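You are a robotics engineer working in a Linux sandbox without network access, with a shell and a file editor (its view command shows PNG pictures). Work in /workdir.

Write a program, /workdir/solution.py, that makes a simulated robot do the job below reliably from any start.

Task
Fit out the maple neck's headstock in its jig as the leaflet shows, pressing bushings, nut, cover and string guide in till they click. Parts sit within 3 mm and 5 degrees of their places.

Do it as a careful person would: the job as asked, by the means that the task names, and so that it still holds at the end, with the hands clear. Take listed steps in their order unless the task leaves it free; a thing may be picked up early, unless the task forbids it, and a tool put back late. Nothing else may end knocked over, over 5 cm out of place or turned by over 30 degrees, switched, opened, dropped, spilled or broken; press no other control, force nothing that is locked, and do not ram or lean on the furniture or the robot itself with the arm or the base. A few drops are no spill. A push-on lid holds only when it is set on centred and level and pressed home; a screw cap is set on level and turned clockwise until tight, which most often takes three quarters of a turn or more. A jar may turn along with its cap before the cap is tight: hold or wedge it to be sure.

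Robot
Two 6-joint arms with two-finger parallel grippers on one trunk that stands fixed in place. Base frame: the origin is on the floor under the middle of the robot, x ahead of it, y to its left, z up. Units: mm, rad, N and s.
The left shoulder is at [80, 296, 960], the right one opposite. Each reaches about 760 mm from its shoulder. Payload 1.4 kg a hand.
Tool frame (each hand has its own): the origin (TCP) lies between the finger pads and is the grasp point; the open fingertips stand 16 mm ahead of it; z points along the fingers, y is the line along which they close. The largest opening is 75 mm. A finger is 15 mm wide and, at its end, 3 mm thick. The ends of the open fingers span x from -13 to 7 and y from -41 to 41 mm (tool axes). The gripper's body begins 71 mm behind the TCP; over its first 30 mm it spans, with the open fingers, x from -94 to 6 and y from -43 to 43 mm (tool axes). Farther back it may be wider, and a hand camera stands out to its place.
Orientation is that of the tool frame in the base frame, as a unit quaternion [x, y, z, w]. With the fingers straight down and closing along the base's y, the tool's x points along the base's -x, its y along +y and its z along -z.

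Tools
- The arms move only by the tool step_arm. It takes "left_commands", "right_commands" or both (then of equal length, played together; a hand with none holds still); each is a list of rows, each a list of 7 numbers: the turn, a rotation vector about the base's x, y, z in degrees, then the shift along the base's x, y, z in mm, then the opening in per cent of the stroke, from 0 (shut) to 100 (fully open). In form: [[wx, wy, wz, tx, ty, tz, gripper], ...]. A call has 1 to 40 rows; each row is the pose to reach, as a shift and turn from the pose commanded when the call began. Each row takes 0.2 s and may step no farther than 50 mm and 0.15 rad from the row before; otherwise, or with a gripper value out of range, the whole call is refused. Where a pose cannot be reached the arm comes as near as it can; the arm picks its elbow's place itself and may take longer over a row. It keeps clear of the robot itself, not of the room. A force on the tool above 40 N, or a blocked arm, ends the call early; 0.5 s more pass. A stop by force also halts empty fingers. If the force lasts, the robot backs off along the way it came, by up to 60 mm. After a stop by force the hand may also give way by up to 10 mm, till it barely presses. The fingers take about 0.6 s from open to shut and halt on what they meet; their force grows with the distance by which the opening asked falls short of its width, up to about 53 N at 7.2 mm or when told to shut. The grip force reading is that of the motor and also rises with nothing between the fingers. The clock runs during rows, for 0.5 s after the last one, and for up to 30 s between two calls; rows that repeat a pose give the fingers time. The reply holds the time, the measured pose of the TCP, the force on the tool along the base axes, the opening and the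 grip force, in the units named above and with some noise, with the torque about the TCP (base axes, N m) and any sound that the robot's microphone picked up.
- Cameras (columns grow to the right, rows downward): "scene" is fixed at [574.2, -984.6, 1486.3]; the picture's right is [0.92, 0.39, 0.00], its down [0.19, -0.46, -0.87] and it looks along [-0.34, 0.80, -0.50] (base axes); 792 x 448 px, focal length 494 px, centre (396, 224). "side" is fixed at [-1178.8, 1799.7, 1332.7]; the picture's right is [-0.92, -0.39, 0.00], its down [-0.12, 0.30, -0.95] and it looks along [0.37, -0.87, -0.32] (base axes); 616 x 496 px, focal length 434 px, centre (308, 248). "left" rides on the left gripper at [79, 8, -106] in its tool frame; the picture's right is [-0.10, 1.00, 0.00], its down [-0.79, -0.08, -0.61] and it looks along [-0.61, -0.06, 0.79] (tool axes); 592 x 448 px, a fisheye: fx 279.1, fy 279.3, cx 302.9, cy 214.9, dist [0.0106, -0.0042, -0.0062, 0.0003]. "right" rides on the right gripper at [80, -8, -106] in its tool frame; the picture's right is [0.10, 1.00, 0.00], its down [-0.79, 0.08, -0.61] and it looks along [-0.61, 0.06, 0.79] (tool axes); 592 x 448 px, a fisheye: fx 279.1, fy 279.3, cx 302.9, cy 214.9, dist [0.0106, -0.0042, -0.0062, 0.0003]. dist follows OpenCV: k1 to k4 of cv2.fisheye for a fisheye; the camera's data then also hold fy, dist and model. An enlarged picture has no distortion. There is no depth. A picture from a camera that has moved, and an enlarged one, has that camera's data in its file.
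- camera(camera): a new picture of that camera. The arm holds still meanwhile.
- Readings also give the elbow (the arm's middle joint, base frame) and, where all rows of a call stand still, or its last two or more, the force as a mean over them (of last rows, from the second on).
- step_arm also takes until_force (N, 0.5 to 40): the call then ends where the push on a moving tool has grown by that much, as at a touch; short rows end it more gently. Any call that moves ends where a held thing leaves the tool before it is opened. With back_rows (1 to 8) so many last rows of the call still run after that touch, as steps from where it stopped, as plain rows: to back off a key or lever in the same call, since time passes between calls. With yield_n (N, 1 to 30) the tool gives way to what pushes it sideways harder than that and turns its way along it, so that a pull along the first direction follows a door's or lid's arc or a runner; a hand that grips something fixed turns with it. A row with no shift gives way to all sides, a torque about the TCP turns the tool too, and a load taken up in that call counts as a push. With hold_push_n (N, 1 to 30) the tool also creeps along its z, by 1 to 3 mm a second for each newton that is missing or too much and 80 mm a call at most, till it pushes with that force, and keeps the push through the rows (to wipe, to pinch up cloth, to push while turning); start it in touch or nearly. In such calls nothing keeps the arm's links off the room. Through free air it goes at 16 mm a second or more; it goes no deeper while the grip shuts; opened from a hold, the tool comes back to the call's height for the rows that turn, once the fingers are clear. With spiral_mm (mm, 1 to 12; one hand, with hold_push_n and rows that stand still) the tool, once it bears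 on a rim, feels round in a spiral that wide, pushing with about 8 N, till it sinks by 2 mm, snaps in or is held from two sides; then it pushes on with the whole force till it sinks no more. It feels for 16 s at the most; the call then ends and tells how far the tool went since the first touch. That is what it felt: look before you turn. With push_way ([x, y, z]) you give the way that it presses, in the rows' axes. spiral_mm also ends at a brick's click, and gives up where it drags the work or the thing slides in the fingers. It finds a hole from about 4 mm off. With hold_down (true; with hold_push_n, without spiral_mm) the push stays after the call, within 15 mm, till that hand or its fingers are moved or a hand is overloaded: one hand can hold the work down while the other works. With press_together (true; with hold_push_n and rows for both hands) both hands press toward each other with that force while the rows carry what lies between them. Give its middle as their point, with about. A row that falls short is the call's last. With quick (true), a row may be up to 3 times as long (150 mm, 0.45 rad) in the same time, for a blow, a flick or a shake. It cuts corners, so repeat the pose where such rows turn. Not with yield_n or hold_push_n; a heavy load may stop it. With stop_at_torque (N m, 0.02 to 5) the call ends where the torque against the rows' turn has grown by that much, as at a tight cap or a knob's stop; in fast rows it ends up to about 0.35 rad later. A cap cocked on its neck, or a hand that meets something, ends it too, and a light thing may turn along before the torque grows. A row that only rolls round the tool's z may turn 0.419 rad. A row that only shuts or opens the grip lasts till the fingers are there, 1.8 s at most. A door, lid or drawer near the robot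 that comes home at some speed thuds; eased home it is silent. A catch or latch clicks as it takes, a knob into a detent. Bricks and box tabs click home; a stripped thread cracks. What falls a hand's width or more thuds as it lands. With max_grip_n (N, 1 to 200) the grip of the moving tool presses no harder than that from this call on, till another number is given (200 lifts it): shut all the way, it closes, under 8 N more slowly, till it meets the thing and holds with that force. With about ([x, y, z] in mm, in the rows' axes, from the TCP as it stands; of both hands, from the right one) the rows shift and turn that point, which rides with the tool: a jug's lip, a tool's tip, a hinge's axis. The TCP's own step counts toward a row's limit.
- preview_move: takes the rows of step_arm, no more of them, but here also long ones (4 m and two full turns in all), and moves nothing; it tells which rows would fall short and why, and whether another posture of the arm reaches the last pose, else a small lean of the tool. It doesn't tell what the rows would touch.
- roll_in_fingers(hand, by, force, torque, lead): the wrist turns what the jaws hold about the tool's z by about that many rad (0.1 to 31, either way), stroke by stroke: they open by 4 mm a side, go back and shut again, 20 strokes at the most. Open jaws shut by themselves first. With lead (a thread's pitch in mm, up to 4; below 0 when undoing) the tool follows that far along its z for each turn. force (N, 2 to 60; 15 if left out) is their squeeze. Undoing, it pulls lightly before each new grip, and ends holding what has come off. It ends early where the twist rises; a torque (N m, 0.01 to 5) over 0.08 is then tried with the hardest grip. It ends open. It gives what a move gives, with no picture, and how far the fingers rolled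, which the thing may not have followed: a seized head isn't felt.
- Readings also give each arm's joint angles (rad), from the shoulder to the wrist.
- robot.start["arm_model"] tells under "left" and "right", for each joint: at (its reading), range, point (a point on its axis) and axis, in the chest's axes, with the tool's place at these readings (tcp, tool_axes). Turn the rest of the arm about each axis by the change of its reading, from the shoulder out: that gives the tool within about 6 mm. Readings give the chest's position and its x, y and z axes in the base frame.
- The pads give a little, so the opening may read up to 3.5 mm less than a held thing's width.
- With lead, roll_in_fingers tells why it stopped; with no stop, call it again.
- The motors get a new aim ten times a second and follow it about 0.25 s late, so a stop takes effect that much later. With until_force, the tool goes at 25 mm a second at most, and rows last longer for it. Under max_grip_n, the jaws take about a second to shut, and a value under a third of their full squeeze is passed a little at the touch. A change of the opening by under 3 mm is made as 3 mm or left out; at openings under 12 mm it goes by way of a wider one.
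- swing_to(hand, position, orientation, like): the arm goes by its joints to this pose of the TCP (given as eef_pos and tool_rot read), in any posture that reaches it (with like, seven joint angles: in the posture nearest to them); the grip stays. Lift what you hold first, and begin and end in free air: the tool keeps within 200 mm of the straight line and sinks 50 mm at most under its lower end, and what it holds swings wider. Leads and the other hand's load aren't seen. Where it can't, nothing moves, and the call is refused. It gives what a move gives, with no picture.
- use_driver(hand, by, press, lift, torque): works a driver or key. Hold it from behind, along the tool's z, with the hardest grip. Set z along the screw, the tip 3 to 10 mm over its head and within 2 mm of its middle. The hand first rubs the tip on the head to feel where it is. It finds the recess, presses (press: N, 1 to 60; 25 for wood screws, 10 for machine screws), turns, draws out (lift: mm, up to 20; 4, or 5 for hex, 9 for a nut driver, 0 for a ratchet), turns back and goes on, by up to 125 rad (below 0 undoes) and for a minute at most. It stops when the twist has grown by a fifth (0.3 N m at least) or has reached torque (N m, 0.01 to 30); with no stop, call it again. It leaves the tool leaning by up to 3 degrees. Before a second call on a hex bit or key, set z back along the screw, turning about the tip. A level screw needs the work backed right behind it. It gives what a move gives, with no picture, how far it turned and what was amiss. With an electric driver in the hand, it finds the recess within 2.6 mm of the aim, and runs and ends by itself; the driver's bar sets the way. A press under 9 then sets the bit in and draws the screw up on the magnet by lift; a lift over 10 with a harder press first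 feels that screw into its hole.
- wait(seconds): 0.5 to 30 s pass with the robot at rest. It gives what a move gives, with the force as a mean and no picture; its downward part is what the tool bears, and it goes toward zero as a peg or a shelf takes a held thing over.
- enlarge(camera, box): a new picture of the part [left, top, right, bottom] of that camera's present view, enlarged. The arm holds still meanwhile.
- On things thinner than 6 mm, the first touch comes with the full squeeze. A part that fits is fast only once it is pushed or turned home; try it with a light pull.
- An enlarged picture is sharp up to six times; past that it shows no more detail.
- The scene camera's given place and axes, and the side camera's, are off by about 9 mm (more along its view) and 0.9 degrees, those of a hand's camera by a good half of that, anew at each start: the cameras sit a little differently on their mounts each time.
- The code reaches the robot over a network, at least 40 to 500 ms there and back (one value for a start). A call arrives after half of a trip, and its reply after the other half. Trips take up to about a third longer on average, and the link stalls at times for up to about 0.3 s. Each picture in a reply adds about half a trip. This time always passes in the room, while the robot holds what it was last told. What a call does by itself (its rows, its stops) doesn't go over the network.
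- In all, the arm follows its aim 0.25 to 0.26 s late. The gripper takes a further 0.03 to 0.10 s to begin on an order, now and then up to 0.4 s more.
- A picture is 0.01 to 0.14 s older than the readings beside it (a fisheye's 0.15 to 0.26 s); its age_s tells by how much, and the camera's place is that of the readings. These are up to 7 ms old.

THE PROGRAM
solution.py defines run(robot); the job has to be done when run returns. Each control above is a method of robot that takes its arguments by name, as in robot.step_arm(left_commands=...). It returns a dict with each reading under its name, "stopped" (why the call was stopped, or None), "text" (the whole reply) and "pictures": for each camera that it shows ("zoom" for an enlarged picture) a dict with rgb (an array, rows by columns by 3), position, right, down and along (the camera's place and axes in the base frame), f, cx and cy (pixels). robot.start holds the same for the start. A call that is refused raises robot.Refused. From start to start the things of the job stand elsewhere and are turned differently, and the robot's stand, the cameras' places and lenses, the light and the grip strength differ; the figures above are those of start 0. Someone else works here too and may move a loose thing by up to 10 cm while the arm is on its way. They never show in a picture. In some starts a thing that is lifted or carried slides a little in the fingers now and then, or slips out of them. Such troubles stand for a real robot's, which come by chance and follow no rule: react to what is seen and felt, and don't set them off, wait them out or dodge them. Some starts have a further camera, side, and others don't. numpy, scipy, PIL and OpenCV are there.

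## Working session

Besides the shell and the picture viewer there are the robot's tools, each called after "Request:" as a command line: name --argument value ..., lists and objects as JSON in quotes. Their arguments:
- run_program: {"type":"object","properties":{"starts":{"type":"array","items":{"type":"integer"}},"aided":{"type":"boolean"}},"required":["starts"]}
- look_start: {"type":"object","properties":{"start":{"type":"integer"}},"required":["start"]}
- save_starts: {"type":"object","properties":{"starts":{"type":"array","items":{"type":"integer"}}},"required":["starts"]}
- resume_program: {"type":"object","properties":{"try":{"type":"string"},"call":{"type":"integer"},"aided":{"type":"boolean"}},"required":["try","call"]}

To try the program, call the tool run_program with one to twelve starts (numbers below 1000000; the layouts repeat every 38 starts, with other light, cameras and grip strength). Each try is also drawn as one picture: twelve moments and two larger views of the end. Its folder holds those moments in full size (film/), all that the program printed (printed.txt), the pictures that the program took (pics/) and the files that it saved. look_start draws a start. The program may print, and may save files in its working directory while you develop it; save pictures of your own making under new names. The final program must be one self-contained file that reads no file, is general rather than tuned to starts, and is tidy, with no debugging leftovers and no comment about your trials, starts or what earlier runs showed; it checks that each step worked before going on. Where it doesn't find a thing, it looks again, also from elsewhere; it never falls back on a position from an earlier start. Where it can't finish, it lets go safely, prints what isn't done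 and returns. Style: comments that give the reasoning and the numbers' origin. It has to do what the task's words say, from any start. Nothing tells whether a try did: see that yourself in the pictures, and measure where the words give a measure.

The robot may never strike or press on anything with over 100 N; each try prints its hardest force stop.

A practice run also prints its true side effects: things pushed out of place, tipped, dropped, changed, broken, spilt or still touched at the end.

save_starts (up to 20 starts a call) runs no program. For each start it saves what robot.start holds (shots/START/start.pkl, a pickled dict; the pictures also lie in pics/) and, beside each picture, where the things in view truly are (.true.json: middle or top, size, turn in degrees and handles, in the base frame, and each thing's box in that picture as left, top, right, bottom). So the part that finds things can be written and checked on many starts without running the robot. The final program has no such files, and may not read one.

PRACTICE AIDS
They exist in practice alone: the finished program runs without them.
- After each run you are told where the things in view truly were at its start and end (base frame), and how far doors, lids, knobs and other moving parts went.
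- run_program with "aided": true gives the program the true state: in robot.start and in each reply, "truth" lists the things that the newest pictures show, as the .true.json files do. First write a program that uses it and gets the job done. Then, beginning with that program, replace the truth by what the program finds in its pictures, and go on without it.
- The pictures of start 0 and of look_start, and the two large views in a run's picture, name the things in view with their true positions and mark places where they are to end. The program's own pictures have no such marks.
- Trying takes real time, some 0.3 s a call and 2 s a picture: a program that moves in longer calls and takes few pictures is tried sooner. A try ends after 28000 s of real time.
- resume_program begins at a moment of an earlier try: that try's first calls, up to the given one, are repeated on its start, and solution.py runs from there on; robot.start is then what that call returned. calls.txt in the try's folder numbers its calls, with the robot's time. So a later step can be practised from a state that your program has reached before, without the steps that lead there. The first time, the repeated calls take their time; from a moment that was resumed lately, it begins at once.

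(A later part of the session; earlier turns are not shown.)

```bash
cd /workdir; cat dev/src/h_neck.py; cat dev/xdrop.py; cat dev/log.py
```

```text
# --------------------------------------------------------------------------- carrying the neck

POSTS = POCKET + HEADS.top - NECK_SEAT  # how far above its seat the neck meets the posts
CRADLE_END = 568.0  # along the neck: on this edge of the cradle it turns while its head is up


class NeckCarry:
    """Both hands take the neck to the jig and lay its heel in the cradle. Then the right one lowers the headstock.

    A far jig is reached only with the fingers leaning outward. The neck creeps in any grip that is
    not flat on its sides, so it is gripped upright and rolled along with the hands.
    """

    WEIGHT = 5.0  # N, from how far the arms sink under it
    HIGH = POSTS + 28  # two arms that hold one thing keep their height only to some 10 mm

    def __init__(self, eyes):
        self.eyes, self.bench, self.arms = eyes, eyes.bench, eyes.arms
        self.right, self.left = self.arms
        self.start, self.seat = self.bench.neck.T, raised(self.bench.jig.T, NECK_SEAT)
        self.seat[:2, 3] = np.mean([carry(head.T, (0, 0, 30)) for head in self.bench.all_of(HEADS)], 0)[:2]
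        self.openings = {self.right: 62, self.left: 73}  # the neck is 44 and 55 mm wide at the hands
        plans = {}
        for self.roll in range(0, 19, 2):
            plans[self.roll] = self.choose(self.right, (135, 128, 160), 90), self.choose(self.left, (480, 440, 400), -90)
        self.roll = min(plans, key=lambda roll: (roll / 8) ** 2 + sum(cost for cost, _ in plans[roll]))
        self.grips = {arm: grip for arm, (_, grip) in zip(self.arms, plans[self.roll])}
        for arm, grip in self.grips.items():  # DEV
            print('neck grip', arm.side, 'roll', self.roll, 'y %.0f tilt %.0f room %.2f' % (grip[1, 3], lean_of(grip @ spin(y=180)), arm.room(self.over(POSTS) @ grip)))  # DEV
        self.bias = {arm: np.zeros(3) for arm in self.arms}  # what each hand's aim has been found to need

    def over(self, head, heel=0.0, back=0.0, aside=0.0, roll=0.0):
        """The rolled neck's pose with its headstock's middle and its heel's low edge so high over their seats.

        It is drawn `back` mm toward its head, and the heel lies `aside` mm outward.
        """
        roll = max(roll, self.roll)
        pitch, yaw = np.degrees([heel + 29 * np.sin(np.radians(roll)) - head, -aside]) / CRADLE_END
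        return self.seat @ shift(0, -back, head + 3) @ spin(pitch, 0, yaw) @ spin(y=-roll) @ shift(z=-3)

    def choose(self, arm, places, yaw):
        """The best grip (tool pose in the neck's frame) at one of the places along the neck, and its cost."""
        grid = np.array(list(itertools.product(places, range(-10, 41, 5))))  # farther tilted, the camera would meet the posts
        grips = np.array([shift(y=y) @ pinch(18, 6, tilt, yaw) for y, tilt in grid])
        stations = self.start, self.over(self.HIGH, 30, 10, 9), self.over(self.HIGH), self.over(self.roll / 2)
        tools = np.array([T @ grips for T in stations])
        points = hand_points(self.openings[arm]) @ np.swapaxes(tools[..., :3, :3], -1, -2) + tools[..., None, :3, 3]
        clear = self.bench.clearance(points, self.bench.neck).min((0, 2))
        cost = (3 * np.maximum(0, 1 - arm.room(tools).min(0) / 0.2) ** 2 + 3 * np.maximum(0, 1 - clear) ** 2
                + (((grid - (places[0], 0)) / (150, 50)) ** 2).sum(1))
        return cost.min(), grips[cost.argmin()]

    def holders(self):
        return [arm for arm in self.arms if arm.held is not None]

    def rehearse(self):
        """Where the posts seem to the right arm when it is bent as it will be with the neck, which will hide them."""
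        arm = self.right
        arm.opening = self.openings[arm]
        self.eyes.go(arm, turned(self.over(POSTS + 18) @ self.grips[arm], arm.pivots[0], [-9])[0])
        tips = self.over(POSTS)[:3, 3]
        return carry(inv(self.eyes.lined_up(arm, self.bench.jig, (0, 0, PLATE), 75).error), tips) - tips

    def see(self, arm, T, spread):
        view = hide_fingers(arm.look(around(carry(arm.tool(), (25, 0, 0)), 90)))
        place = view.tool[:3, 3]
        fit = Fit(NECK, [view], T, spread, 3.0, frame=shift(*place))
        for pitch in (0, 4, -4, 8, -8, 12, -12):  # it may have slid, or swung down at its other end
            if fit.support < 0.7:
                guess = shift(*place) @ spin(x=pitch) @ shift(*-place) @ T
                fit = max(fit, locate(NECK, view, guess, place, 12, 3, (0, -5, -10)), key=lambda other: other.support)
        print('   neck', arm.side, s6(shift(*-view.tool[:3, 3]) @ fit.T @ inv(T) @ shift(*view.tool[:3, 3])), '%.2f %d' % (fit.support, fit.count), 'w %.1f' % arm.width)  # DEV
        if fit.support < 0.55:
            raise Failure(f'the neck is not at the {arm.side} hand')
        return fit.T

    def regard(self, arm):
        """See how the neck sits in a hand. Gives its pose."""
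        T = self.see(arm, arm.tool() @ arm.held, (2, 2, 2, 0.04, 0.04, 0.02))
        arm.held = inv(arm.tool()) @ T
        print('      at', s6(inv(self.seat) @ T), 'elbow %.2f' % arm.q[2])  # DEV
        return T

    def handy(self, arm, T):
        """The neck's pose T, rolled as far as the arm needs to reach its grip. On the bench there is no room to roll."""
        poses = np.array([T @ shift(z=18) @ spin(y=-roll) @ shift(z=-18) for roll in range(19 if T[2, 3] > BENCH + 15 else 1)])
        return poses[np.minimum(arm.room(shift(z=40) @ poses @ self.grips[arm]), 0.1).argmax()]

    def take(self, T, arms):
        """Grip the neck, which lies at T, with those of the arms that don't hold it yet."""
        free, seen = [arm for arm in arms if arm.held is None], {}
        self.eyes.busy = list(arms)
        for arm in free:
            arm.opening = self.openings[arm]
            arm.travel(raised(self.handy(arm, T) @ self.grips[arm], 40), max(CRUISE + 30, T[2, 3] + 60))
        for arm in free:
            seen[arm] = self.handy(arm, self.see(arm, T, (2, 2, 1, 0.005, 0.005, 0.01)))
            arm.land(seen[arm] @ self.grips[arm], (0, 0, 0), (1.5, 1.5))
        for arm in free:
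            arm.opening, arm.held = 0, inv(arm.tool()) @ seen[arm]
        run_arms({arm: [arm.q_aim] for arm in arms})
        for arm in arms:
            self.regard(arm)
            arm.load = self.WEIGHT / 2

    def goal(self, arm, T):
        """The hand's pose that has the neck at T. The grip keeps its planned turn, so that no errors add up."""
        tool = T @ self.grips[arm]
        tool[:3, 3] = (T @ inv(arm.held))[:3, 3] + self.bias[arm]
        return tool

    def bring(self, way, step):
        """Carry the neck through a list of poses."""
        plans = {arm: [arm.tool()] for arm in self.holders()}
        for T in way:
            count = max(len(between(poses[-1], self.goal(arm, T), step)) for arm, poses in plans.items())
            for arm, poses in plans.items():
                poses += between(poses[-1], self.goal(arm, T), count=count)
        run_arms({arm: arm.aims(arm.through(poses[1:] + poses[-1:] * 2)) for arm, poses in plans.items()})
        if any(arm.width < 30 for arm in plans):
            raise Failure('a hand has lost the neck')

    def set_heel(self):
        """Lay the heel between the cradle's cheeks, which stand 12 mm high and leave it 2.7 mm on each side.

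        Rolled by 8 degrees or more, its near edge dips in from well outside, and it slides home against the near cheek.
        """
        left, end = self.left, (-29, CRADLE_END, 0)
        for aside in (9, 14, 6, 18):
            left.load = self.WEIGHT / 2
            self.bring([self.over(self.HIGH, 26, 10, aside, 8)] * 2 + [self.over(self.HIGH, 8, 10, aside, 8)], 8)
            print('   heel', carry(inv(self.seat) @ self.regard(left), end) - end)  # DEV
            left.load = 0
            self.bring([self.over(self.HIGH, 0, 10, aside, 8), self.over(self.HIGH, -3, 10, -9, 8), self.over(self.HIGH, -3, 10, -5)], 3)
            off = carry(inv(self.seat) @ self.regard(left), end) - end
            print('   heel down', off)  # DEV
            if off[2] < 5 and off[0] < 4:
                return
        raise Failure('the heel does not go into the cradle')

    def hover(self, offset, height):
        """Come down to `height` over the seat, again and again, till the holes are within about 1 mm of the posts.

        The hand comes from the side each time, so that the base joint takes up its play the same way.
        """
        arm = self.right
        for count in range(1, 13):
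            self.bring([self.over(height + up, 0, back, -6) for up, back in ((11, 0), (11, 14), (11, 14), (11, 0), (0, 0))], 4)
            miss = (self.over(height) - self.regard(arm))[:3, 3] + offset
            print('   miss', height, miss, self.bias[arm])  # DEV
            if max(norm(miss[:2]) / 1.1, -miss[2] / 3.5) < 0.9 + 0.1 * count:
                return
            # The neck turns about its heel, so the holes move 1.3 times as far as the hand. Heights scatter most.
            self.bias[arm] = np.clip(self.bias[arm] + miss / (1.3, 1, 2) / min(0.7 + 0.5 * count, 3), -14, 14)

    def lower_head(self, offset):
        """Lower the headstock over the posts, which the holes clear by 2.2 mm, and then over their collars."""
        arm, rows = self.right, 21 * np.sin(np.radians(self.roll))  # the near holes lie so much lower, the far ones higher
        offset = offset + (0, 0, 1.5)  # the links bend under the load, unread
        self.bias[arm] = offset + (0, 3, 0)  # the heel drags in the cradle

        def height():
            return (self.regard(arm) - self.seat)[2, 3] - offset[2]

        for aside in [np.zeros(3)] * 2 + list(ring(0, 0, 0, 2.5, 7)[[0, 3, 6, 2, 5, 1, 4]]):
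            if height() < POSTS - rows - 5:
                break
            arm.load = 0.65 * self.WEIGHT
            self.bring([self.over(POSTS + rows + 14, 0, 0, -6)], 4)
            self.hover(offset + aside, POSTS + rows + 5)
            self.bring([self.over(POSTS - rows - 5, 0, 0, -6)], 3)
            arm.load = 0.35 * self.WEIGHT
            self.bring([self.over(POSTS - rows - 9, 0, 0, -6)], 3)
        else:
            raise Failure('the posts do not enter the holes')
        arm.load, self.bias[arm] = 0, offset
        rest = self.over(1.5 * rows, 0, 0, -6)  # its near edge rests on the machine heads
        self.bring([rest], 3)
        # The collars are 7 mm high and leave under 1 mm of play. Strokes to and fro pass the place where the neck drops.
        for way in ring(0, 0, 0, 1, 7)[[0, 3, 6, 2, 5, 1, 4] * 2]:
            print('   down', 1.5 * rows)  # DEV
            if height() < 1.5 * rows + 1.2:
                break
            arm.push(shift(*2 * way) @ self.goal(arm, rest), 3 * way + DOWN, (0, 0, 0), 6)
        arm.ease()

    def release(self, arms):
        """Open slowly, so that a rolled neck settles flat in the fingers, and rise."""
        for part in (0, 0.15, 0.3, 1):
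            for arm in arms:
                arm.opening, arm.load, arm.held = self.openings[arm] - 16 * (1 - part), 0, None
            run_arms({arm: [arm.q_aim] * 2 for arm in arms})
        for arm in arms:
            arm.move(raised(arm.tool(), 50), 10)

    def carry_across(self):
        self.take(self.start, self.arms)
        self.bring([raised(self.start, 15)], 5)
        self.bring([raised(self.start, NECK_SEAT + self.HIGH)] * 2, 15)
        for arm in self.arms:
            self.regard(arm)
        self.bring([self.over(self.HIGH, 30, 10)], 20)
        self.bias[self.right][2] = 0.6 * (self.over(self.HIGH) - self.regard(self.right))[2, 3]
        self.set_heel()
        self.release([self.left])
        self.eyes.park(self.right)

    def measure(self):
        """See how the neck lies on the jig, free of the hands."""
        arm, middle = self.right, carry(self.seat, (0, 20, HEADSTOCK))
        self.eyes.go(arm, vantage(arm, middle, 85, 10))
        view = self.bench.mask(arm.look(around(middle, 80)))
        fit = locate(NECK, view, self.seat, middle, 20, 3, range(0, 36, 7))
        if fit.support < 0.6:
            raise Failure('the neck is not on the jig')
        flat = shift(*fit.T[:3, 3]) @ spin(z=yaw_of(fit.T))
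        level = Fit(NECK, [view], flat, (3, 3, 3, 0.005, 0.005, 0.01), 2.0)  # it tells the height better
        print('neck', s6(inv(self.seat) @ fit.T), s6(inv(self.seat) @ level.T), '%.2f %.2f %d' % (fit.support, level.support, fit.count))  # DEV
        self.bench.neck = Thing(NECK, (level if level.support > fit.support - 0.05 else fit).T)
        return self.bench.neck.T, view

    def see_posts(self, neck, view):
        """See that a post stands in each hole, and where."""
        view.uncover()
        hide_fingers(view)
        for head in self.bench.all_of(HEADS):
            post = neck @ shift(z=-NECK_SEAT) @ head.seat
            fit = Fit(POST, [view], post, (1.5, 1.5, 0.3, 0.002, 0.002, 0.002), 2.0, neck[2, 3] + HEADSTOCK + 0.5)
            print('post', s6(inv(post) @ fit.T), '%.2f %d' % (fit.support, fit.count))  # DEV
            if fit.support < 0.5:
                raise Failure('a post does not stand in its hole')
            head.T = fit.T

    def run(self):
        offset = self.rehearse()
        self.carry_across()
        for _ in range(4):
            try:
                self.lower_head(offset)
            except Failure:
                print('MISHAP in lower_head')  # DEV
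                if self.right.width > 30:  # one that has slipped out is simply taken up again
                    raise
            self.release([self.right])
            T, view = self.measure()
            if abs(T[2, 3] - self.seat[2, 3]) < 2.8 and lean_of(inv(self.seat) @ T) < 0.9:
                return self.see_posts(T, view)
            self.take(T, [self.right])
        raise Failure('the neck does not come to lie flat')

    def retreat(self):
        """After a mishap: lay the neck back where it was taken."""
        for arm in self.holders():
            if arm.width < 30:
                self.release([arm])
        T = self.regard(self.holders()[0]) if self.holders() else self.bench.neck.T
        if abs(T[2, 3] - BENCH) > 3 or lean_of(T) > 1:
            self.take(T, self.arms)
            top = self.seat[2, 3] + self.HIGH
            self.bias = {arm: np.zeros(3) for arm in self.arms}
            if T[0, 3] > self.seat[0, 3] - 100:
                self.bring([raised(self.regard(self.right), 20), self.over(self.HIGH, 30, 10)], 4)
            else:
                self.bring([raised(T, 20)], 4)
            self.bring([raised(self.start, top - BENCH)] * 2 + [raised(self.start, 12)], 15)
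            for arm in self.arms:
                arm.load = 0
            self.bring([self.start], 3)
        if self.holders():
            self.release(self.holders())

# experiment: the fingers open in mid-air once for each kind, at a random point of the way
_carry_to=Hands.carry_to
_DROP={'rng':None,'left':None}
def _carry_to2(self,arm,goal):
    if _DROP['rng'] is None:
        _DROP['rng']=np.random.default_rng(int(abs(arm.robot.start['left_eef_pos'][0]*1000+arm.robot.start['right_eef_pos'][1]*77)))
        _DROP['left']={HEADS:_DROP['rng'].integers(0,6),BUSHINGS:_DROP['rng'].integers(0,9),NUTS:0,COVERS:0,GUIDES:0}
    kind,rng=arm.part.kind,_DROP['rng']
    _DROP['left'][kind]-=1
    if _DROP['left'][kind]==-1:
        here=arm.tool();end=goal@inv(arm.held);f=rng.uniform(0,1.1)
        way=between(raised(here,CRUISE+18-here[2,3]),raised(end,CRUISE+18-end[2,3]),count=20)
        T=way[min(int(f*20),19)] if f<1 else end
        if arm.room(T)>0.04:
            self.go(arm,T)
            print('DROP',kind.name,arm.tool()[:3,3])
            arm.grip(arm.width+10);arm.grip(0)
            raise Stopped('a move was stopped: the held thing left the tool')
    return _carry_to(self,arm,goal)
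Hands.carry_to=_carry_to2

# ======================= development only
import pickle as _pk, time as _time
import builtins as _bi,sys as _sys
_out=open('dev.txt','w')
def print(*a,**k):
    _bi.print(*a,file=_out,flush=True)
    if str(a[0]).startswith(('Trouble','Not done','The head','calls')): _bi.print(*a)
_LOG={'calls':[],'views':[],'notes':[]}
class _Rec:
    def __init__(s,r): s._r=r;s.start=r.start;s.Refused=r.Refused;s.n=0
    def __getattr__(s,name):
        def f(**kw):
            s.n+=1;_LOG['n']=s.n
            if s.n>2200: raise SystemExit('dev call limit')
            try: r=getattr(s._r,name)(**kw)
            except Exception as e:
                _LOG['calls'].append((name,kw,{'error':str(e)}));raise
            _LOG['calls'].append((name,kw,{k:(v if k!='pictures' else {c:{a:b for a,b in p.items() if a!='rgb'} for c,p in v.items()}) for k,v in r.items()}))
            if name=='step_arm' and _LOG.get('talk',1):
                t=[l for l in r['text'].split('\n') if not l.startswith(('time_s','left_','right_','chest ','left joints','right joints','left joint','right joint','stops so far'))]
                if t: print('   #%d'%s.n,' | '.join(t)[:400])
            return r
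        return f
_look=Arm.look
def _look2(self,*a,**k):
    v=_look(self,*a,**k);v.n=_LOG['n']
    _LOG['views'].append(dict(n=v.n,side=self.side,T=v.T,tool=v.tool,width=v.width,state=v.state,lens={a:b for a,b in v.lens.items() if a!='rgb'}))
    return v
Arm.look=_look2
_Fit=Fit.__init__
def _Fit2(self,shape,views,T,*a,**k):
    _Fit(self,shape,views,T,*a,**k)
    name=[n for n,s in globals().items() if s is shape]
    _LOG['notes'].append(dict(kind='fit',shape=name[0] if name else '?',views=[getattr(v,'n',0) for v in views],T0=T,T=self.T,support=self.support,count=self.count,a=a,k=k))
Fit.__init__=_Fit2
_run_arms=run_arms
def run_arms(plans,**k):
    before={a:(a.q.copy(),a.q_aim.copy()) for a in plans}
    try: return _run_arms(plans,**k)
    finally:
        import sys
        for a in plans: _LOG['notes'].append(dict(kind='run',n=_LOG['n'],side=a.side,who=[sys._getframe(i).f_code.co_name for i in (1,2,3)],q0=before[a][0],aim0=before[a][1],aims=np.array(plans[a]),q=a.q.copy(),tool=a.tool(),J=a.forward(a.q)[1],k=k))
np.set_printoptions(precision=2,suppress=True,linewidth=200)
def s6(T): s=six_of(T);return np.r_[s[:3],np.degrees(s[3:])]
class _P(_pk.Pickler):
    def persistent_id(s,o):
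        if isinstance(o,_Rec): return 'robot'
        if isinstance(o,(type,Shape)) or type(o).__name__ in ('function','Kind'):
            for n,g in globals().items():
                if g is o: return n
def checkpoint(obj,name):
    with open('ck_%s.pkl'%name,'wb') as f: _P(f).dump(obj)
    print('== checkpoint',name,'call',_LOG['n'])
def restore(robot,path):
    class U(_pk.Unpickler):
        def persistent_load(s,n): return robot if n=='robot' else globals()[n]
    return U(open(path,'rb')).load()
_run=run
def run(robot):
    t0=_time.time();rec=_Rec(robot)
    try: _run(rec)
    finally:
        _LOG['start']={k:(v if k!='pictures' else {c:{a:b for a,b in p.items() if a!='rgb'} for c,p in v.items()}) for k,v in robot.start.items()}
        _pk.dump(_LOG,open('log.pkl','wb'));print('calls',rec.n,'pics',len(_LOG['views']),'real %.0f s cpu %.0f s'%(_time.time()-t0,_time.process_time()))
```

```bash
cd /workdir; ls -d */ | tail -30 | tr '\n' ' '; ls runs 2>/dev/null | tail -10; cat dev/mis.py; cat dev/q.py; cat dev/xres.py; cat dev/x40.py
```

```text
dev/ pics/ runs/ shots/ start0/ v/ 051_start92
051_start94
052_start114
052_start115
052_start118
052_start121
052_start122
052_start125
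052_start126
052_start129
import sys,glob
d=glob.glob('/workdir/runs/'+sys.argv[1])[0];a,b=int(sys.argv[2]),int(sys.argv[3]);mx=int(sys.argv[4]) if len(sys.argv)>4 else 99
L=open(d+'/dev.txt').read().split('\n');last=-1;k=0
for i,l in enumerate(L):
    if 'MISHAP' in l:
        k+=1
        if k>mx: break
        for j in range(max(last+1,i-a),min(len(L),i+b+1)): print(j,L[j][:170]);last=j
        print('--')
exec(open('/workdir/dev/lib.py').read())
def calls(r,lo,hi):
    for n in range(lo,hi+1):
        name,kw,rep=r.log['calls'][n-1]
        side='left' if any('left' in str(k)+str(v if isinstance(v,str) else '') for k,v in kw.items()) else 'right'
        if name in('camera','enlarge'): print(n,name,side);continue
        rows=kw.get(side+'_commands',[])
        print(n,name,side,len(rows),'g%.0f'%rows[-1][6] if rows else '',np.array(rep.get(side+'_eef_pos',0)),'w',rep.get(side+'_width'),'q',np.array(rep.get(side+'_joint angles',0)),rep.get('heard') or '',(rep.get('stopped') or '')[:60])
def truth(r,n,name):
    t=r.log['calls'][n-1][2].get('truth') or []
    return [x for x in t if name in x['name']]

def resumed(robot):
    import json
    idx=json.load(open('/workdir/dev/ck.json'));s=robot.start
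    if 'right_eef_pos' not in s: s=robot.wait(seconds=0.5)
    me=np.r_[s['right_eef_pos'],s['left_eef_pos']]
    path=min(idx,key=lambda p:norm(np.array(idx[p][:6])-me));print('restore',path,norm(np.array(idx[path][:6])-me))
    job=restore(robot,path);job.right.partner,job.left.partner=job.left,job.right
    return job

def run(robot):
    job=resumed(robot)
    try:
        job.lower_neck()
        checkpoint(job,'3')
    except Failure as f: print('Trouble',f)
```

```bash
cd /workdir; grep -n "DROP\|checkpoint\|Trouble" runs/052_start125/dev.txt; awk '/DROP string/{f=1} f' runs/052_start125/dev.txt | grep -v "^   #" | cut -c1-190 | head -150
```

```text
42:== checkpoint 1 call 78
100:DROP machine head [ 482.77 -373.29  827.9 ]
178:== checkpoint 2 call 268
228:== checkpoint 3 call 321
333:DROP bushing [ 470.54 -231.75  831.44]
517:== checkpoint 4 call 807
522:DROP nut [ 468.51 -136.53  827.77]
558:== checkpoint 5 call 881
563:DROP truss rod cover [ 494.84 -178.96  832.41]
605:== checkpoint 6 call 960
610:DROP string guide [ 470.43 -153.88  831.46]
818:Trouble with the string guide: no string guide is to be found where the hands can take it.
974:Trouble with the string guide: the right hand is kept from its place.
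1102:Trouble with the string guide: the right hand is kept from its place.
DROP string guide [ 470.43 -153.88  831.46]
MISHAP a move was stopped: the held thing left the tool
scan right [ 471.48 -153.52  740.  ] 10
   hint [ 471.48 -153.52  746.  ] [([477.0, -174.0, 744.0], 72, 0.84), ([476.0, -174.0, 745.0], 84, 0.73)]
   hint [ 506.48 -153.52  802.98] [([513.0, -137.0, 808.0], 180, 0.27), ([509.0, -154.0, 802.0], 78, 0.32)]
   hint [ 488.98 -123.21  746.  ] [([497.0, -143.0, 761.0], 180, 0.08), ([477.0, -135.0, 748.0], 0, 0.1)]
   hint [ 453.98 -123.21  746.  ] [([442.0, -127.0, 751.0], 180, 0.0), ([463.0, -143.0, 748.0], 0, 0.0)]
   hint [ 436.48 -153.52  746.  ] [([441.0, -136.0, 751.0], 180, 0.0), ([455.0, -171.0, 748.0], 0, 0.0)]
   hint [ 453.98 -183.83  746.  ] [([474.0, -180.0, 748.0], 7, 0.44), ([474.0, -174.0, 746.0], 83, 0.44)]
   hint [ 488.98 -183.83  746.  ] [([477.0, -174.0, 744.0], 72, 0.84), ([477.0, -179.0, 751.0], 180, 0.48)]
   hint [ 489.48 -326.52  752.  ] [([496.0, -325.0, 767.0], 85, 0.45), ([496.0, -325.0, 768.0], 85, 0.44)]
   hint [ 490.48 -366.52  752.  ] [([494.0, -373.0, 766.0], 75, 0.52), ([496.0, -363.0, 768.0], 90, 0.44)]
   hint [627.48 -49.52 752.  ] [([633.0, -51.0, 745.0], 80, 0.37), ([632.0, -50.0, 745.0], 86, 0.38)]
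   hint [538.48  85.48 752.  ] [([500.0, 29.0, 801.0], 77, 0.35), ([499.0, 28.0, 804.0], 93, 0.31)]
   hint [563.48  -9.52 752.  ] [([506.0, -37.0, 802.0], 61, 0.52), ([529.0, -31.0, 809.0], 175, 0.25)]
   hint [564.48 -73.52 752.  ] [([570.0, -67.0, 744.0], 71, 0.44), ([536.0, -87.0, 801.0], 71, 0.42)]
   hint [557.48 -24.52 752.  ] [([505.0, -37.0, 803.0], 62, 0.35), ([529.0, -31.0, 809.0], 175, 0.25)]
   inspect string guide [ 474.68 -166.9   741.97   48.31   60.66  -62.85] [ 474.77 -167.73  741.96   47.05   60.02  -64.06] lean 73 0.84 0.90
move string guide [ 474.68 -166.9   741.97   48.31   60.66  -62.85] cost 11.85 right [ 417.1  -159.57  743.82  -13.62   82.23   17.9 ] False tilt 103 lean 73
   see string guide [ 473.83 -166.56  741.95   49.63   61.41  -61.52] 0.93 167
   land 1 [-0.76 -0.33  0.88] [0. 0. 0.]
   grip [-0.53 -0.8  -0.74] 0.0
MISHAP the string guide is not well in the fingers
   see string guide [ 476.17 -166.92  741.83   33.67   68.15  -45.7 ] 0.91 191
move string guide [ 476.17 -166.92  741.83   33.67   68.15  -45.7 ] cost 11.99 right [ 422.46 -157.48  742.75  -14.43   77.62   16.75] False tilt 124 lean 74
   see string guide [ 475.39 -165.81  741.96   33.55   71.76  -47.08] 0.96 142
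   land 2 [-1.05 -0.87 -0.98] [ 0.95 -0.15  0.57]
   grip [ 0.73 -1.32  0.73] 0.0
MISHAP the string guide is not well in the fingers
   see string guide [ 474.72 -166.84  743.12   27.52   77.4   -36.91] 0.55 183
scan right [ 476.45 -165.86  740.  ] 10
   hint [ 476.45 -165.86  746.  ] [([481.0, -171.0, 746.0], 89, 0.65), ([482.0, -171.0, 745.0], 79, 0.58)]
   hint [ 511.45 -165.86  802.98] [([531.0, -186.0, 802.0], 85, 0.46), ([561.0, -174.0, 756.0], 87, 0.44)]
   hint [ 493.95 -135.54  755.78] [([484.0, -155.0, 745.0], 69, 0.15)]
   hint [ 458.95 -135.54  746.  ] [([441.0, -134.0, 751.0], 180, 0.0), ([476.0, -152.0, 748.0], 0, 0.1)]
   hint [ 441.45 -165.86  746.  ] [([441.0, -147.0, 751.0], 180, 0.0), ([462.0, -173.0, 746.0], 91, 0.11)]
   hint [ 458.95 -196.17  746.  ] [([478.0, -180.0, 745.0], 83, 0.43), ([470.0, -179.0, 745.0], 69, 0.32)]
   hint [ 493.95 -196.17  755.78] [([484.0, -177.0, 751.0], 180, 0.53), ([485.0, -184.0, 744.0], 75, 0.48)]
   hint [ 488.45 -322.86  752.  ] [([496.0, -325.0, 767.0], 83, 0.42), ([495.0, -325.0, 767.0], 84, 0.42)]
   hint [ 490.45 -405.86  752.  ] [([494.0, -379.0, 766.0], 75, 0.42), ([494.0, -378.0, 768.0], 86, 0.41)]
   hint [ 716.45 -112.86  752.  ] [([723.0, -127.0, 748.0], 7, 0.53), ([722.0, -119.0, 745.0], 81, 0.5)]
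   hint [ 653.45 -405.86  752.  ] [([657.0, -394.0, 747.0], 97, 0.45), ([651.0, -394.0, 748.0], 0, 0.45)]
   hint [ 599.45 -405.86  752.  ] [([560.0, -367.0, 791.0], 95, 0.28), ([599.0, -401.0, 746.0], 94, 0.25)]
   hint [625.45 -59.86 752.  ] [([630.0, -62.0, 746.0], 89, 0.41), ([632.0, -59.0, 744.0], 76, 0.29)]
   inspect string guide [ 476.57 -166.12  741.94   37.63   65.69  -43.09] [ 476.73 -167.    741.91   36.66   64.32  -43.78] lean 74 0.87 0.96
move string guide [ 476.57 -166.12  741.94   37.63   65.69  -43.09] cost 12.65 right [ 420.27 -158.34  743.97  -11.76   83.31   20.35] False tilt 119 lean 74
   see string guide [ 475.66 -166.28  742.02   38.9    65.55  -41.46] 0.92 161
   land 2 [ 1.37 -0.08  0.73] [0.24 1.08 0.4 ]
   grip [-1.12  1.07  0.12] 0.0
MISHAP the string guide is not well in the fingers
   see string guide [ 475.93 -168.17  743.08   33.06   71.85  -31.52] 0.47 189
scan right [ 475.08 -166.88  740.  ] 10
   hint [ 475.08 -166.88  746.  ] [([481.0, -174.0, 746.0], 89, 0.58), ([481.0, -173.0, 745.0], 76, 0.54)]
   hint [ 510.08 -166.88  802.98] [([526.0, -154.0, 804.0], 93, 0.49), ([526.0, -177.0, 803.0], 87, 0.41)]
   hint [ 492.58 -136.57  755.78] [([497.0, -151.0, 761.0], 180, 0.07), ([492.0, -152.0, 756.0], 89, 0.1)]
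   hint [ 457.58 -136.57  746.  ] [([441.0, -124.0, 751.0], 180, 0.0), ([475.0, -157.0, 745.0], 68, 0.16)]
   hint [ 440.08 -166.88  746.  ] [([441.0, -150.0, 751.0], 180, 0.0), ([460.0, -165.0, 744.0], 77, 0.05)]
   hint [ 457.58 -197.19  746.  ] [([469.0, -182.0, 745.0], 70, 0.46), ([474.0, -179.0, 751.0], 180, 0.28)]
   hint [ 492.58 -197.19  755.78] [([478.0, -180.0, 748.0], 10, 0.48), ([479.0, -176.0, 745.0], 75, 0.48)]
   hint [ 488.08 -323.88  752.  ] [([495.0, -325.0, 767.0], 83, 0.46), ([495.0, -325.0, 767.0], 83, 0.46)]
   hint [ 489.08 -406.88  752.  ] [([493.0, -378.0, 768.0], 85, 0.41), ([494.0, -379.0, 766.0], 73, 0.4)]
   hint [ 652.08 -406.88  752.  ] [([649.0, -394.0, 748.0], 5, 0.51), ([656.0, -393.0, 747.0], 98, 0.44)]
   hint [ 599.08 -403.88  752.  ] [([559.0, -367.0, 792.0], 96, 0.27), ([598.0, -400.0, 747.0], 94, 0.24)]
   hint [ 704.08 -116.88  752.  ] [([728.0, -104.0, 747.0], 95, 0.62), ([723.0, -127.0, 748.0], 0, 0.46)]
   hint [624.08 -66.88 752.  ] [([635.0, -64.0, 744.0], 77, 0.34), ([648.0, -50.0, 752.0], 174, 0.26)]
   inspect string guide [715.58 -92.71 759.     0.   179.99  -0.02] [715.18 -91.13 759.     0.   179.99  -0.02] lean 180 0.26 0.00
   inspect string guide [ 475.91 -169.93  741.9    33.08   66.59  -44.06] [ 476.05 -169.25  741.9    35.39   66.56  -41.33] lean 72 0.96 0.84
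move string guide [ 475.91 -169.93  741.9    33.08   66.59  -44.06] cost 12.12 right [ 417.1  -159.58  743.64  -14.26   81.34   17.43] False tilt 102 lean 72
   see string guide [ 475.33 -168.69  742.     36.4    67.46  -40.07] 0.83 164
   land 3 [-0.25 -0.49  0.41] [0.3  0.03 0.65]
   grip [-0.39 -0.47 -0.29] 0.0
MISHAP the string guide is not well in the fingers
   see string guide [ 474.99 -170.05  743.07   29.7    74.18  -31.15] 0.62 186
move string guide [ 474.99 -170.05  743.07   29.7    74.18  -31.15] cost 11.70 left [317.94 -10.49 746.48  -4.57  93.71   8.86] False tilt 129 lean 79
   see string guide [ 473.84 -167.54  742.14   36.23   71.42  -43.  ] 0.92 142
   see string guide [ 474.72 -169.61  743.74   30.14   78.45  -29.85] 0.56 183
scan right [ 473.84 -167.54  740.  ] 10
   hint [ 473.84 -167.54  746.  ] [([481.0, -174.0, 746.0], 89, 0.61), ([482.0, -174.0, 745.0], 78, 0.55)]
   hint [ 508.84 -167.54  802.98] [([509.0, -169.0, 809.0], 173, 0.32), ([526.0, -177.0, 803.0], 87, 0.25)]
   hint [ 491.34 -137.23  755.78] [([497.0, -158.0, 761.0], 180, 0.1), ([476.0, -155.0, 748.0], 0, 0.14)]
   hint [ 456.34 -137.23  746.  ] [([476.0, -152.0, 744.0], 71, 0.17), ([441.0, -119.0, 751.0], 180, 0.0)]
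   hint [ 438.84 -167.54  746.  ] [([421.0, -155.0, 751.0], 180, 0.0), ([425.0, -148.0, 748.0], 0, 0.0)]
   hint [ 456.34 -197.85  746.  ] [([475.0, -179.0, 751.0], 180, 0.32), ([470.0, -182.0, 745.0], 70, 0.31)]
   hint [ 491.34 -197.85  746.  ] [([484.0, -180.0, 751.0], 180, 0.48), ([484.0, -177.0, 748.0], 14, 0.38)]
   hint [ 488.84 -325.54  752.  ] [([495.0, -324.0, 767.0], 83, 0.41), ([495.0, -324.0, 767.0], 83, 0.4)]
   hint [ 599.84 -402.54  752.  ] [([587.0, -419.0, 752.0], 171, 0.83), ([551.0, -387.0, 797.0], 171, 0.78)]
   hint [ 599.84 -321.54  752.  ] [([554.0, -315.0, 791.0], 91, 0.85), ([555.0, -315.0, 790.0], 88, 0.83)]
   hint [686.84  -7.54 752.  ] [([691.0, -12.0, 746.0], 93, 0.44), ([699.0, -12.0, 751.0], 180, 0.19)]
   hint [ 663.84 -396.54  752.  ] [([672.0, -384.0, 748.0], 8, 0.5), ([681.0, -384.0, 747.0], 96, 0.41)]
   hint [ 481.84 -180.54  752.  ] [([482.0, -174.0, 745.0], 77, 0.59), ([481.0, -174.0, 746.0], 89, 0.57)]
   inspect string guide [ 547.78 -317.17  786.88   -1.17   69.95   -2.5 ] [ 546.59 -315.    786.8    -1.01   63.94   -2.57] lean 70 0.39 0.71
   inspect string guide [ 551.83 -383.68  785.      0.01   -0.01   -0.  ] [ 551.83 -383.68  785.      0.01   -0.01   -0.  ] lean 0 0.24 0.00
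   inspect string guide [ 476.45 -170.2   741.9    33.02   66.81  -46.89] [ 476.45 -169.24  741.91   33.33   68.29  -47.01] lean 72 0.96 0.85
move string guide [ 476.45 -170.2   741.9    33.02   66.81  -46.89] cost 12.40 right [ 419.17 -158.77  743.61  -15.47   80.93   15.98] False tilt 112 lean 72
   see string guide [ 475.54 -168.3   742.07   34.19   68.79  -46.12] 0.81 166
   land 1 [-0.64 -0.55 -0.4 ] [0. 0. 0.]
   grip [ 0.2  -0.85  0.34] 0.0
MISHAP the string guide is not well in the fingers
   see string guide [ 474.77 -169.4   743.36   28.05   76.31  -35.12] 0.60 184
scan right [ 475.21 -168.56  740.  ] 10
   hint [ 475.21 -168.56  746.  ] [([481.0, -174.0, 746.0], 90, 0.6), ([482.0, -174.0, 744.0], 78, 0.52)]
   hint [ 510.21 -168.56  802.98] [([531.0, -175.0, 801.0], 75, 0.33), ([529.0, -169.0, 809.0], 174, 0.22)]
   hint [ 492.71 -138.25  755.78] [([484.0, -159.0, 744.0], 75, 0.29), ([497.0, -149.0, 761.0], 180, 0.08)]
   hint [ 457.71 -138.25  746.  ] [([441.0, -124.0, 751.0], 180, 0.0), ([477.0, -156.0, 748.0], 0, 0.16)]
   hint [ 440.21 -168.56  746.  ] [([441.0, -151.0, 751.0], 180, 0.0), ([460.0, -165.0, 746.0], 90, 0.04)]
   hint [ 457.71 -198.87  746.  ] [([474.0, -179.0, 751.0], 180, 0.25), ([469.0, -182.0, 745.0], 69, 0.3)]
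   hint [ 492.71 -198.87  755.78] [([484.0, -180.0, 752.0], 174, 0.51), ([485.0, -187.0, 744.0], 74, 0.46)]
   hint [ 488.21 -362.56  752.  ] [([493.0, -363.0, 767.0], 80, 0.43), ([495.0, -362.0, 768.0], 89, 0.37)]
   hint [ 599.21 -401.56  752.  ] [([553.0, -390.0, 792.0], 95, 0.61), ([554.0, -392.0, 790.0], 85, 0.67)]
   hint [ 599.21 -320.56  752.  ] [([554.0, -315.0, 791.0], 93, 0.78), ([572.0, -325.0, 769.0], 96, 0.77)]
   hint [687.21  -5.56 752.  ] [([694.0, 17.0, 746.0], 90, 0.28), ([695.0, 17.0, 744.0], 77, 0.24)]
   hint [ 664.21 -397.56  752.  ] [([671.0, -384.0, 748.0], 7, 0.5), ([668.0, -393.0, 752.0], 173, 0.4)]
   inspect string guide [ 557.43 -323.94  788.08  -76.51   48.02   90.93] [ 554.81 -329.08  789.03  -76.64   64.96   76.93] lean 79 0.76 0.52
   inspect string guide [ 561.71 -399.12  788.37  -90.57   36.02  105.  ] [ 560.26 -402.51  788.62  -88.28   43.84   97.63] lean 80 0.71 0.28
   inspect string guide [ 476.77 -170.03  741.9    35.74   65.18  -45.56] [ 476.47 -169.24  741.92   37.77   65.68  -43.17] lean 72 0.97 0.87
move string guide [ 476.77 -170.03  741.9    35.74   65.18  -45.56] cost 12.22 right [ 420.23 -158.35  743.6   -13.19   81.41   18.61] False tilt 117 lean 72
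   see string guide [ 475.86 -168.3   742.04   38.71   66.02  -42.04] 0.91 160
   land 2 [ 0.47  0.23 -0.65] [-1.09  0.26  0.36]
   grip [0.39 0.47 0.57] 0.0
MISHAP the string guide is not well in the fingers
   see string guide [ 475.   -169.65  743.57   29.16   76.29  -28.23] 0.47 184
scan right [ 476.57 -168.55  740.  ] 10
   hint [ 476.57 -168.55  746.  ] [([481.0, -174.0, 746.0], 91, 0.61), ([482.0, -174.0, 744.0], 81, 0.54)]
   hint [ 511.57 -168.55  802.98] [([562.0, -149.0, 756.0], 93, 0.45), ([531.0, -169.0, 809.0], 174, 0.24)]
   hint [ 494.07 -138.23  755.78] [([484.0, -157.0, 744.0], 75, 0.15)]
   hint [ 459.07 -138.23  746.  ] [([441.0, -124.0, 751.0], 180, 0.0), ([476.0, -154.0, 744.0], 75, 0.15)]
   hint [ 441.57 -168.55  746.  ] [([441.0, -149.0, 751.0], 180, 0.0), ([462.0, -177.0, 746.0], 90, 0.12)]
   hint [ 459.07 -198.86  746.  ] [([470.0, -183.0, 744.0], 72, 0.46), ([478.0, -181.0, 748.0], 13, 0.43)]
   hint [ 494.07 -198.86  755.78] [([484.0, -180.0, 751.0], 180, 0.53), ([485.0, -188.0, 744.0], 74, 0.48)]
   hint [ 488.57 -322.55  752.  ] [([496.0, -325.0, 767.0], 84, 0.49), ([496.0, -325.0, 767.0], 83, 0.48)]
   hint [ 489.57 -364.55  752.  ] [([497.0, -363.0, 768.0], 88, 0.45), ([473.0, -372.0, 748.0], 0, 0.33)]
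   hint [ 599.57 -402.55  752.  ] [([555.0, -390.0, 789.0], 71, 0.81), ([573.0, -406.0, 767.0], 67, 0.79)]
   hint [685.57 -12.55 752.  ] [([690.0, -19.0, 746.0], 89, 0.41), ([698.0, -17.0, 751.0], 180, 0.22)]
   hint [ 665.57 -397.55  752.  ] [([683.0, -386.0, 745.0], 80, 0.5), ([681.0, -384.0, 747.0], 96, 0.41)]
   hint [ 600.57 -321.55  752.  ] [([550.0, -312.0, 797.0], 165, 0.86), ([589.0, -336.0, 746.0], 85, 0.77)]
   inspect string guide [ 557.73 -324.11  788.69  -78.     52.94   92.54] [ 554.5  -329.6   791.03  -78.75   68.21   79.85] lean 81 0.75 0.45
   inspect string guide [ 559.78 -399.22  787.62  -80.43   41.76  100.25] [ 559.7  -403.07  787.78  -80.23   40.09  102.38] lean 77 0.74 0.41
   inspect string guide [ 476.29 -170.03  741.9    34.22   66.13  -46.14] [ 476.36 -169.46  741.9    36.65   66.14  -42.89] lean 72 0.96 0.82
move string guide [ 476.29 -170.03  741.9    34.22   66.13  -46.14] cost 12.48 right [ 418.12 -159.18  743.61  -14.41   81.2    17.2 ] False tilt 107 lean 72
   see string guide [ 475.97 -169.15  741.96   37.19   67.16  -42.51] 0.80 166
   land 2 [-1.23 -0.49  0.2 ] [1.74 1.15 0.48]
   grip [ 0.17 -1.25 -0.43] 0.0
MISHAP the string guide is not well in the fingers
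   see string guide [ 476.27 -168.98  743.36   32.5    72.17  -35.08] 0.53 192
scan right [ 479.63 -166.41  740.  ] 10
   hint [ 479.63 -166.41  746.  ] [([482.0, -174.0, 745.0], 77, 0.57), ([482.0, -174.0, 745.0], 78, 0.56)]
   hint [ 514.63 -166.41  802.98] [([568.0, -175.0, 756.0], 87, 0.58), ([534.0, -169.0, 805.0], 11, 0.36)]
   hint [ 497.13 -136.1   755.78] [([493.0, -139.0, 756.0], 91, 0.1), ([499.0, -125.0, 754.0], 76, 0.07)]
   hint [ 462.13 -136.1   746.  ] [([482.0, -116.0, 745.0], 65, 0.31), ([480.0, -146.0, 751.0], 180, 0.06)]
   hint [ 444.63 -166.41  746.  ] [([441.0, -149.0, 751.0], 180, 0.0), ([465.0, -177.0, 748.0], 0, 0.16)]
```

```bash
cd /workdir; grep -n "DROP\|checkpoint\|Trouble" runs/052_start126/dev.txt; awk '/DROP bushing/{f=1} f' runs/052_start126/dev.txt | grep -v "^   #" | grep -v "   hint" | cut -c1-170 | head -70
```

```text
42:== checkpoint 1 call 78
89:DROP machine head [ 485.31 -198.08  829.43]
146:== checkpoint 2 call 210
193:== checkpoint 3 call 259
302:DROP bushing [ 494.18 -212.5   832.55]
356:Trouble with the bushings: the bushing is not well in the fingers.
409:Trouble with the bushings: the bushing does not lie still.
462:Trouble with the bushings: the bushing does not lie still.
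DROP bushing [ 494.18 -212.5   832.55]
MISHAP a move was stopped: the held thing left the tool
   see bushing [ 496.07 -211.13  780.81    0.05    0.21 -134.36] 0.14 134
scan right [ 494.31 -213.02  740.  ] 10
   inspect bushing [ 489.44 -227.54  784.99    0.01   -0.02   -0.  ] [ 489.55 -232.06  784.99    0.02   -0.03    0.03] lean 0 0.78 0.77
move bushing [ 489.44 -227.54  784.99    0.01   -0.02   -0.  ] cost 0.32 right [ 493.68 -211.64  778.81    0.17    0.03    0.63] True tilt 5 lean 0
   see bushing [ 490.14 -233.62  784.98    0.03   -0.02   -0.04] 0.74 156
move bushing [ 490.14 -233.62  784.98    0.03   -0.02   -0.04] cost 0.29 right [ 493.68 -211.64  778.81    0.11    0.15  -89.37] True tilt 5 lean 0
   see bushing [ 491.6  -231.36  785.58   -3.52    4.84    0.18] 0.47 181
   see bushing [ 488.8  -230.16  784.97    0.04   -0.03   -0.07] 0.77 176
   land 1 [ 0.59  0.32 -1.  ] [0. 0. 0.]
   grip [-0.23 -0.6   1.02] 8.4
MISHAP the bushing is not well in the fingers
   see bushing [ 485.21 -229.75  784.96    0.06   -0.05   -0.12] 0.75 176
move bushing [ 485.21 -229.75  784.96    0.06   -0.05   -0.12] cost 0.47 right [ 493.68 -211.64  778.81    0.17   -0.04   45.63] True tilt 10 lean 0
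   see bushing [ 488.27 -227.57  784.96    0.1    -0.03   -0.13] 0.51 153
   see bushing [ 485.38 -229.6   784.96    0.07   -0.06   -0.11] 0.79 169
   land 1 [ 0.52  1.06 -0.41] [0. 0. 0.]
   grip [1.12 0.51 0.22] 8.4
MISHAP the bushing is not well in the fingers
   see bushing [ 482.89 -229.14  785.46    0.38   -8.36   -0.08] 0.76 176
move bushing [ 482.89 -229.14  785.46    0.38   -8.36   -0.08] cost 0.58 right [ 493.68 -211.64  778.81    0.02    0.23 -149.37] True tilt 10 lean 8
   see bushing [ 486.55 -232.36  786.13    2.84  -18.9     8.29] 0.61 175
move bushing [ 486.55 -232.36  786.13    2.84  -18.9     8.29] cost 1.31 right [ 493.68 -211.64  778.81    0.17    0.03    0.63] True tilt 0 lean 19
   see bushing [ 485.02 -225.44  786.24    4.56  -20.14   17.17] 0.75 179
move bushing [ 485.02 -225.44  786.24    4.56  -20.14   17.17] cost 1.09 right [ 493.68 -211.64  778.81    0.16    0.07  -29.37] True tilt 0 lean 21
   see bushing [ 483.13 -231.31  786.09   11.41  -13.76   28.95] 0.60 176
   see bushing [ 485.45 -228.69  786.71    1.57  -28.82    6.96] 0.80 176
move bushing [ 485.45 -228.69  786.71    1.57  -28.82    6.96] cost 2.10 right [ 399.33 -129.64  739.77   -0.98    0.82   86.68] False tilt 16 lean 29
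   see bushing [ 482.61 -229.68  787.21   -0.78  -37.97    6.26] 0.51 176
   see bushing [ 485.37 -229.14  786.66    0.85  -27.51    0.07] 0.77 176
move bushing [ 485.37 -229.14  786.66    0.85  -27.51    0.07] cost 1.71 right [ 400.66 -131.64  739.87    0.65    2.43  -35.31] False tilt 22 lean 28
   see bushing [ 480.67 -229.26  787.17    7.54  -34.12    2.47] 0.51 170
   see bushing [ 485.6  -229.04  786.71    3.77  -28.     -6.88] 0.79 176
move bushing [ 485.6  -229.04  786.71    3.77  -28.     -6.88] cost 2.26 right [ 400.13 -130.28  739.82   -0.66    1.65   15.14] False tilt 17 lean 28
   see bushing [ 482.15 -229.61  787.42    8.77  -38.97    3.66] 0.52 176
   see bushing [ 485.77 -228.98  786.78    5.37  -28.31  -15.95] 0.80 176
move bushing [ 485.77 -228.98  786.78    5.37  -28.31  -15.95] cost 0.65 right [ 400.93 -129.87  739.78   -0.54    1.16    7.51] False tilt 21 lean 29
   see bushing [ 480.46 -228.88  787.21   13.39  -32.     -1.26] 0.46 167
   see bushing [ 485.98 -229.03  786.84    7.27  -29.08  -25.53] 0.81 176
Trouble with the bushings: the bushing is not well in the fingers.
Traceback (most recent call last):
  File "solution.py", line 2213, in run
    steps[0][1]()
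    ~~~~~~~~~~~^^
  File "solution.py", line 2202, in <lambda>
    ('the bushings', lambda: self.fit_on_neck(BUSHINGS)),
                             ~~~~~~~~~~~~~~~~^^^^^^^^^^
  File "solution.py", line 2175, in fit_on_neck
    self.fill(kind, self.bench.neck, seats, np.mean(seats, 0)[:3, 3])
    ~~~~~~~~~^^^^^^^^^^^^^^^^^^^^^^^^^^^^^^^^^^^^^^^^^^^^^^^^^^^^^^^^
  File "solution.py", line 2149, in fill
    self.install(kind, base, seat)
    ~~~~~~~~~~~~^^^^^^^^^^^^^^^^^^
  File "solution.py", line 1857, in install
    raise Failure(mishap)
<run_path>.Failure: the bushing is not well in the fingers
move bushing [ 485.98 -229.03  786.84    7.27  -29.08  -25.53] cost 0.22 right [ 401.06 -129.8   739.7    -0.15    0.24   -0.63] False tilt 20 lean 30
   see bushing [ 480.38 -227.97  787.37   19.81  -33.12  -11.36] 0.53 169
   see bushing [ 485.43 -229.01  786.76    9.21  -26.59  -33.73] 0.78 176
move bushing [ 485.43 -229.01  786.76    9.21  -26.59  -33.73] cost 0.42 right [ 400.8  -129.94  739.86   -1.22    1.92   -9.89] False tilt 22 lean 28
   see bushing [ 479.88 -229.82  787.19    8.7   -35.07  -27.07] 0.54 171
   see bushing [ 485.29 -228.9   786.77   11.58  -25.73  -42.58] 0.78 176
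move bushing [ 485.29 -228.9   786.77   11.58  -25.73  -42.58] cost 0.45 right [ 400.77 -129.95  739.87   -1.49    1.95  -19.55] False tilt 22 lean 28
   see bushing [ 478.97 -229.72  787.22   15.87  -33.06  -39.09] 0.52 176
   see bushing [ 485.61 -228.88  786.82   14.13  -25.83  -52.18] 0.78 176
move bushing [ 485.61 -228.88  786.82   14.13  -25.83  -52.18] cost 0.37 right [ 400.89 -129.89  739.8    -1.09    1.19  -28.93] False tilt 22 lean 28
   see bushing [ 481.89 -229.61  787.77   23.64  -41.81  -51.8 ] 0.55 176
   see bushing [ 485.76 -228.89  786.8    17.73  -23.72  -64.73] 0.77 176
move bushing [ 485.76 -228.89  786.8    17.73  -23.72  -64.73] cost 0.65 right [ 400.84 -129.92  739.83   -1.56    1.29  -43.49] False tilt 22 lean 28
```

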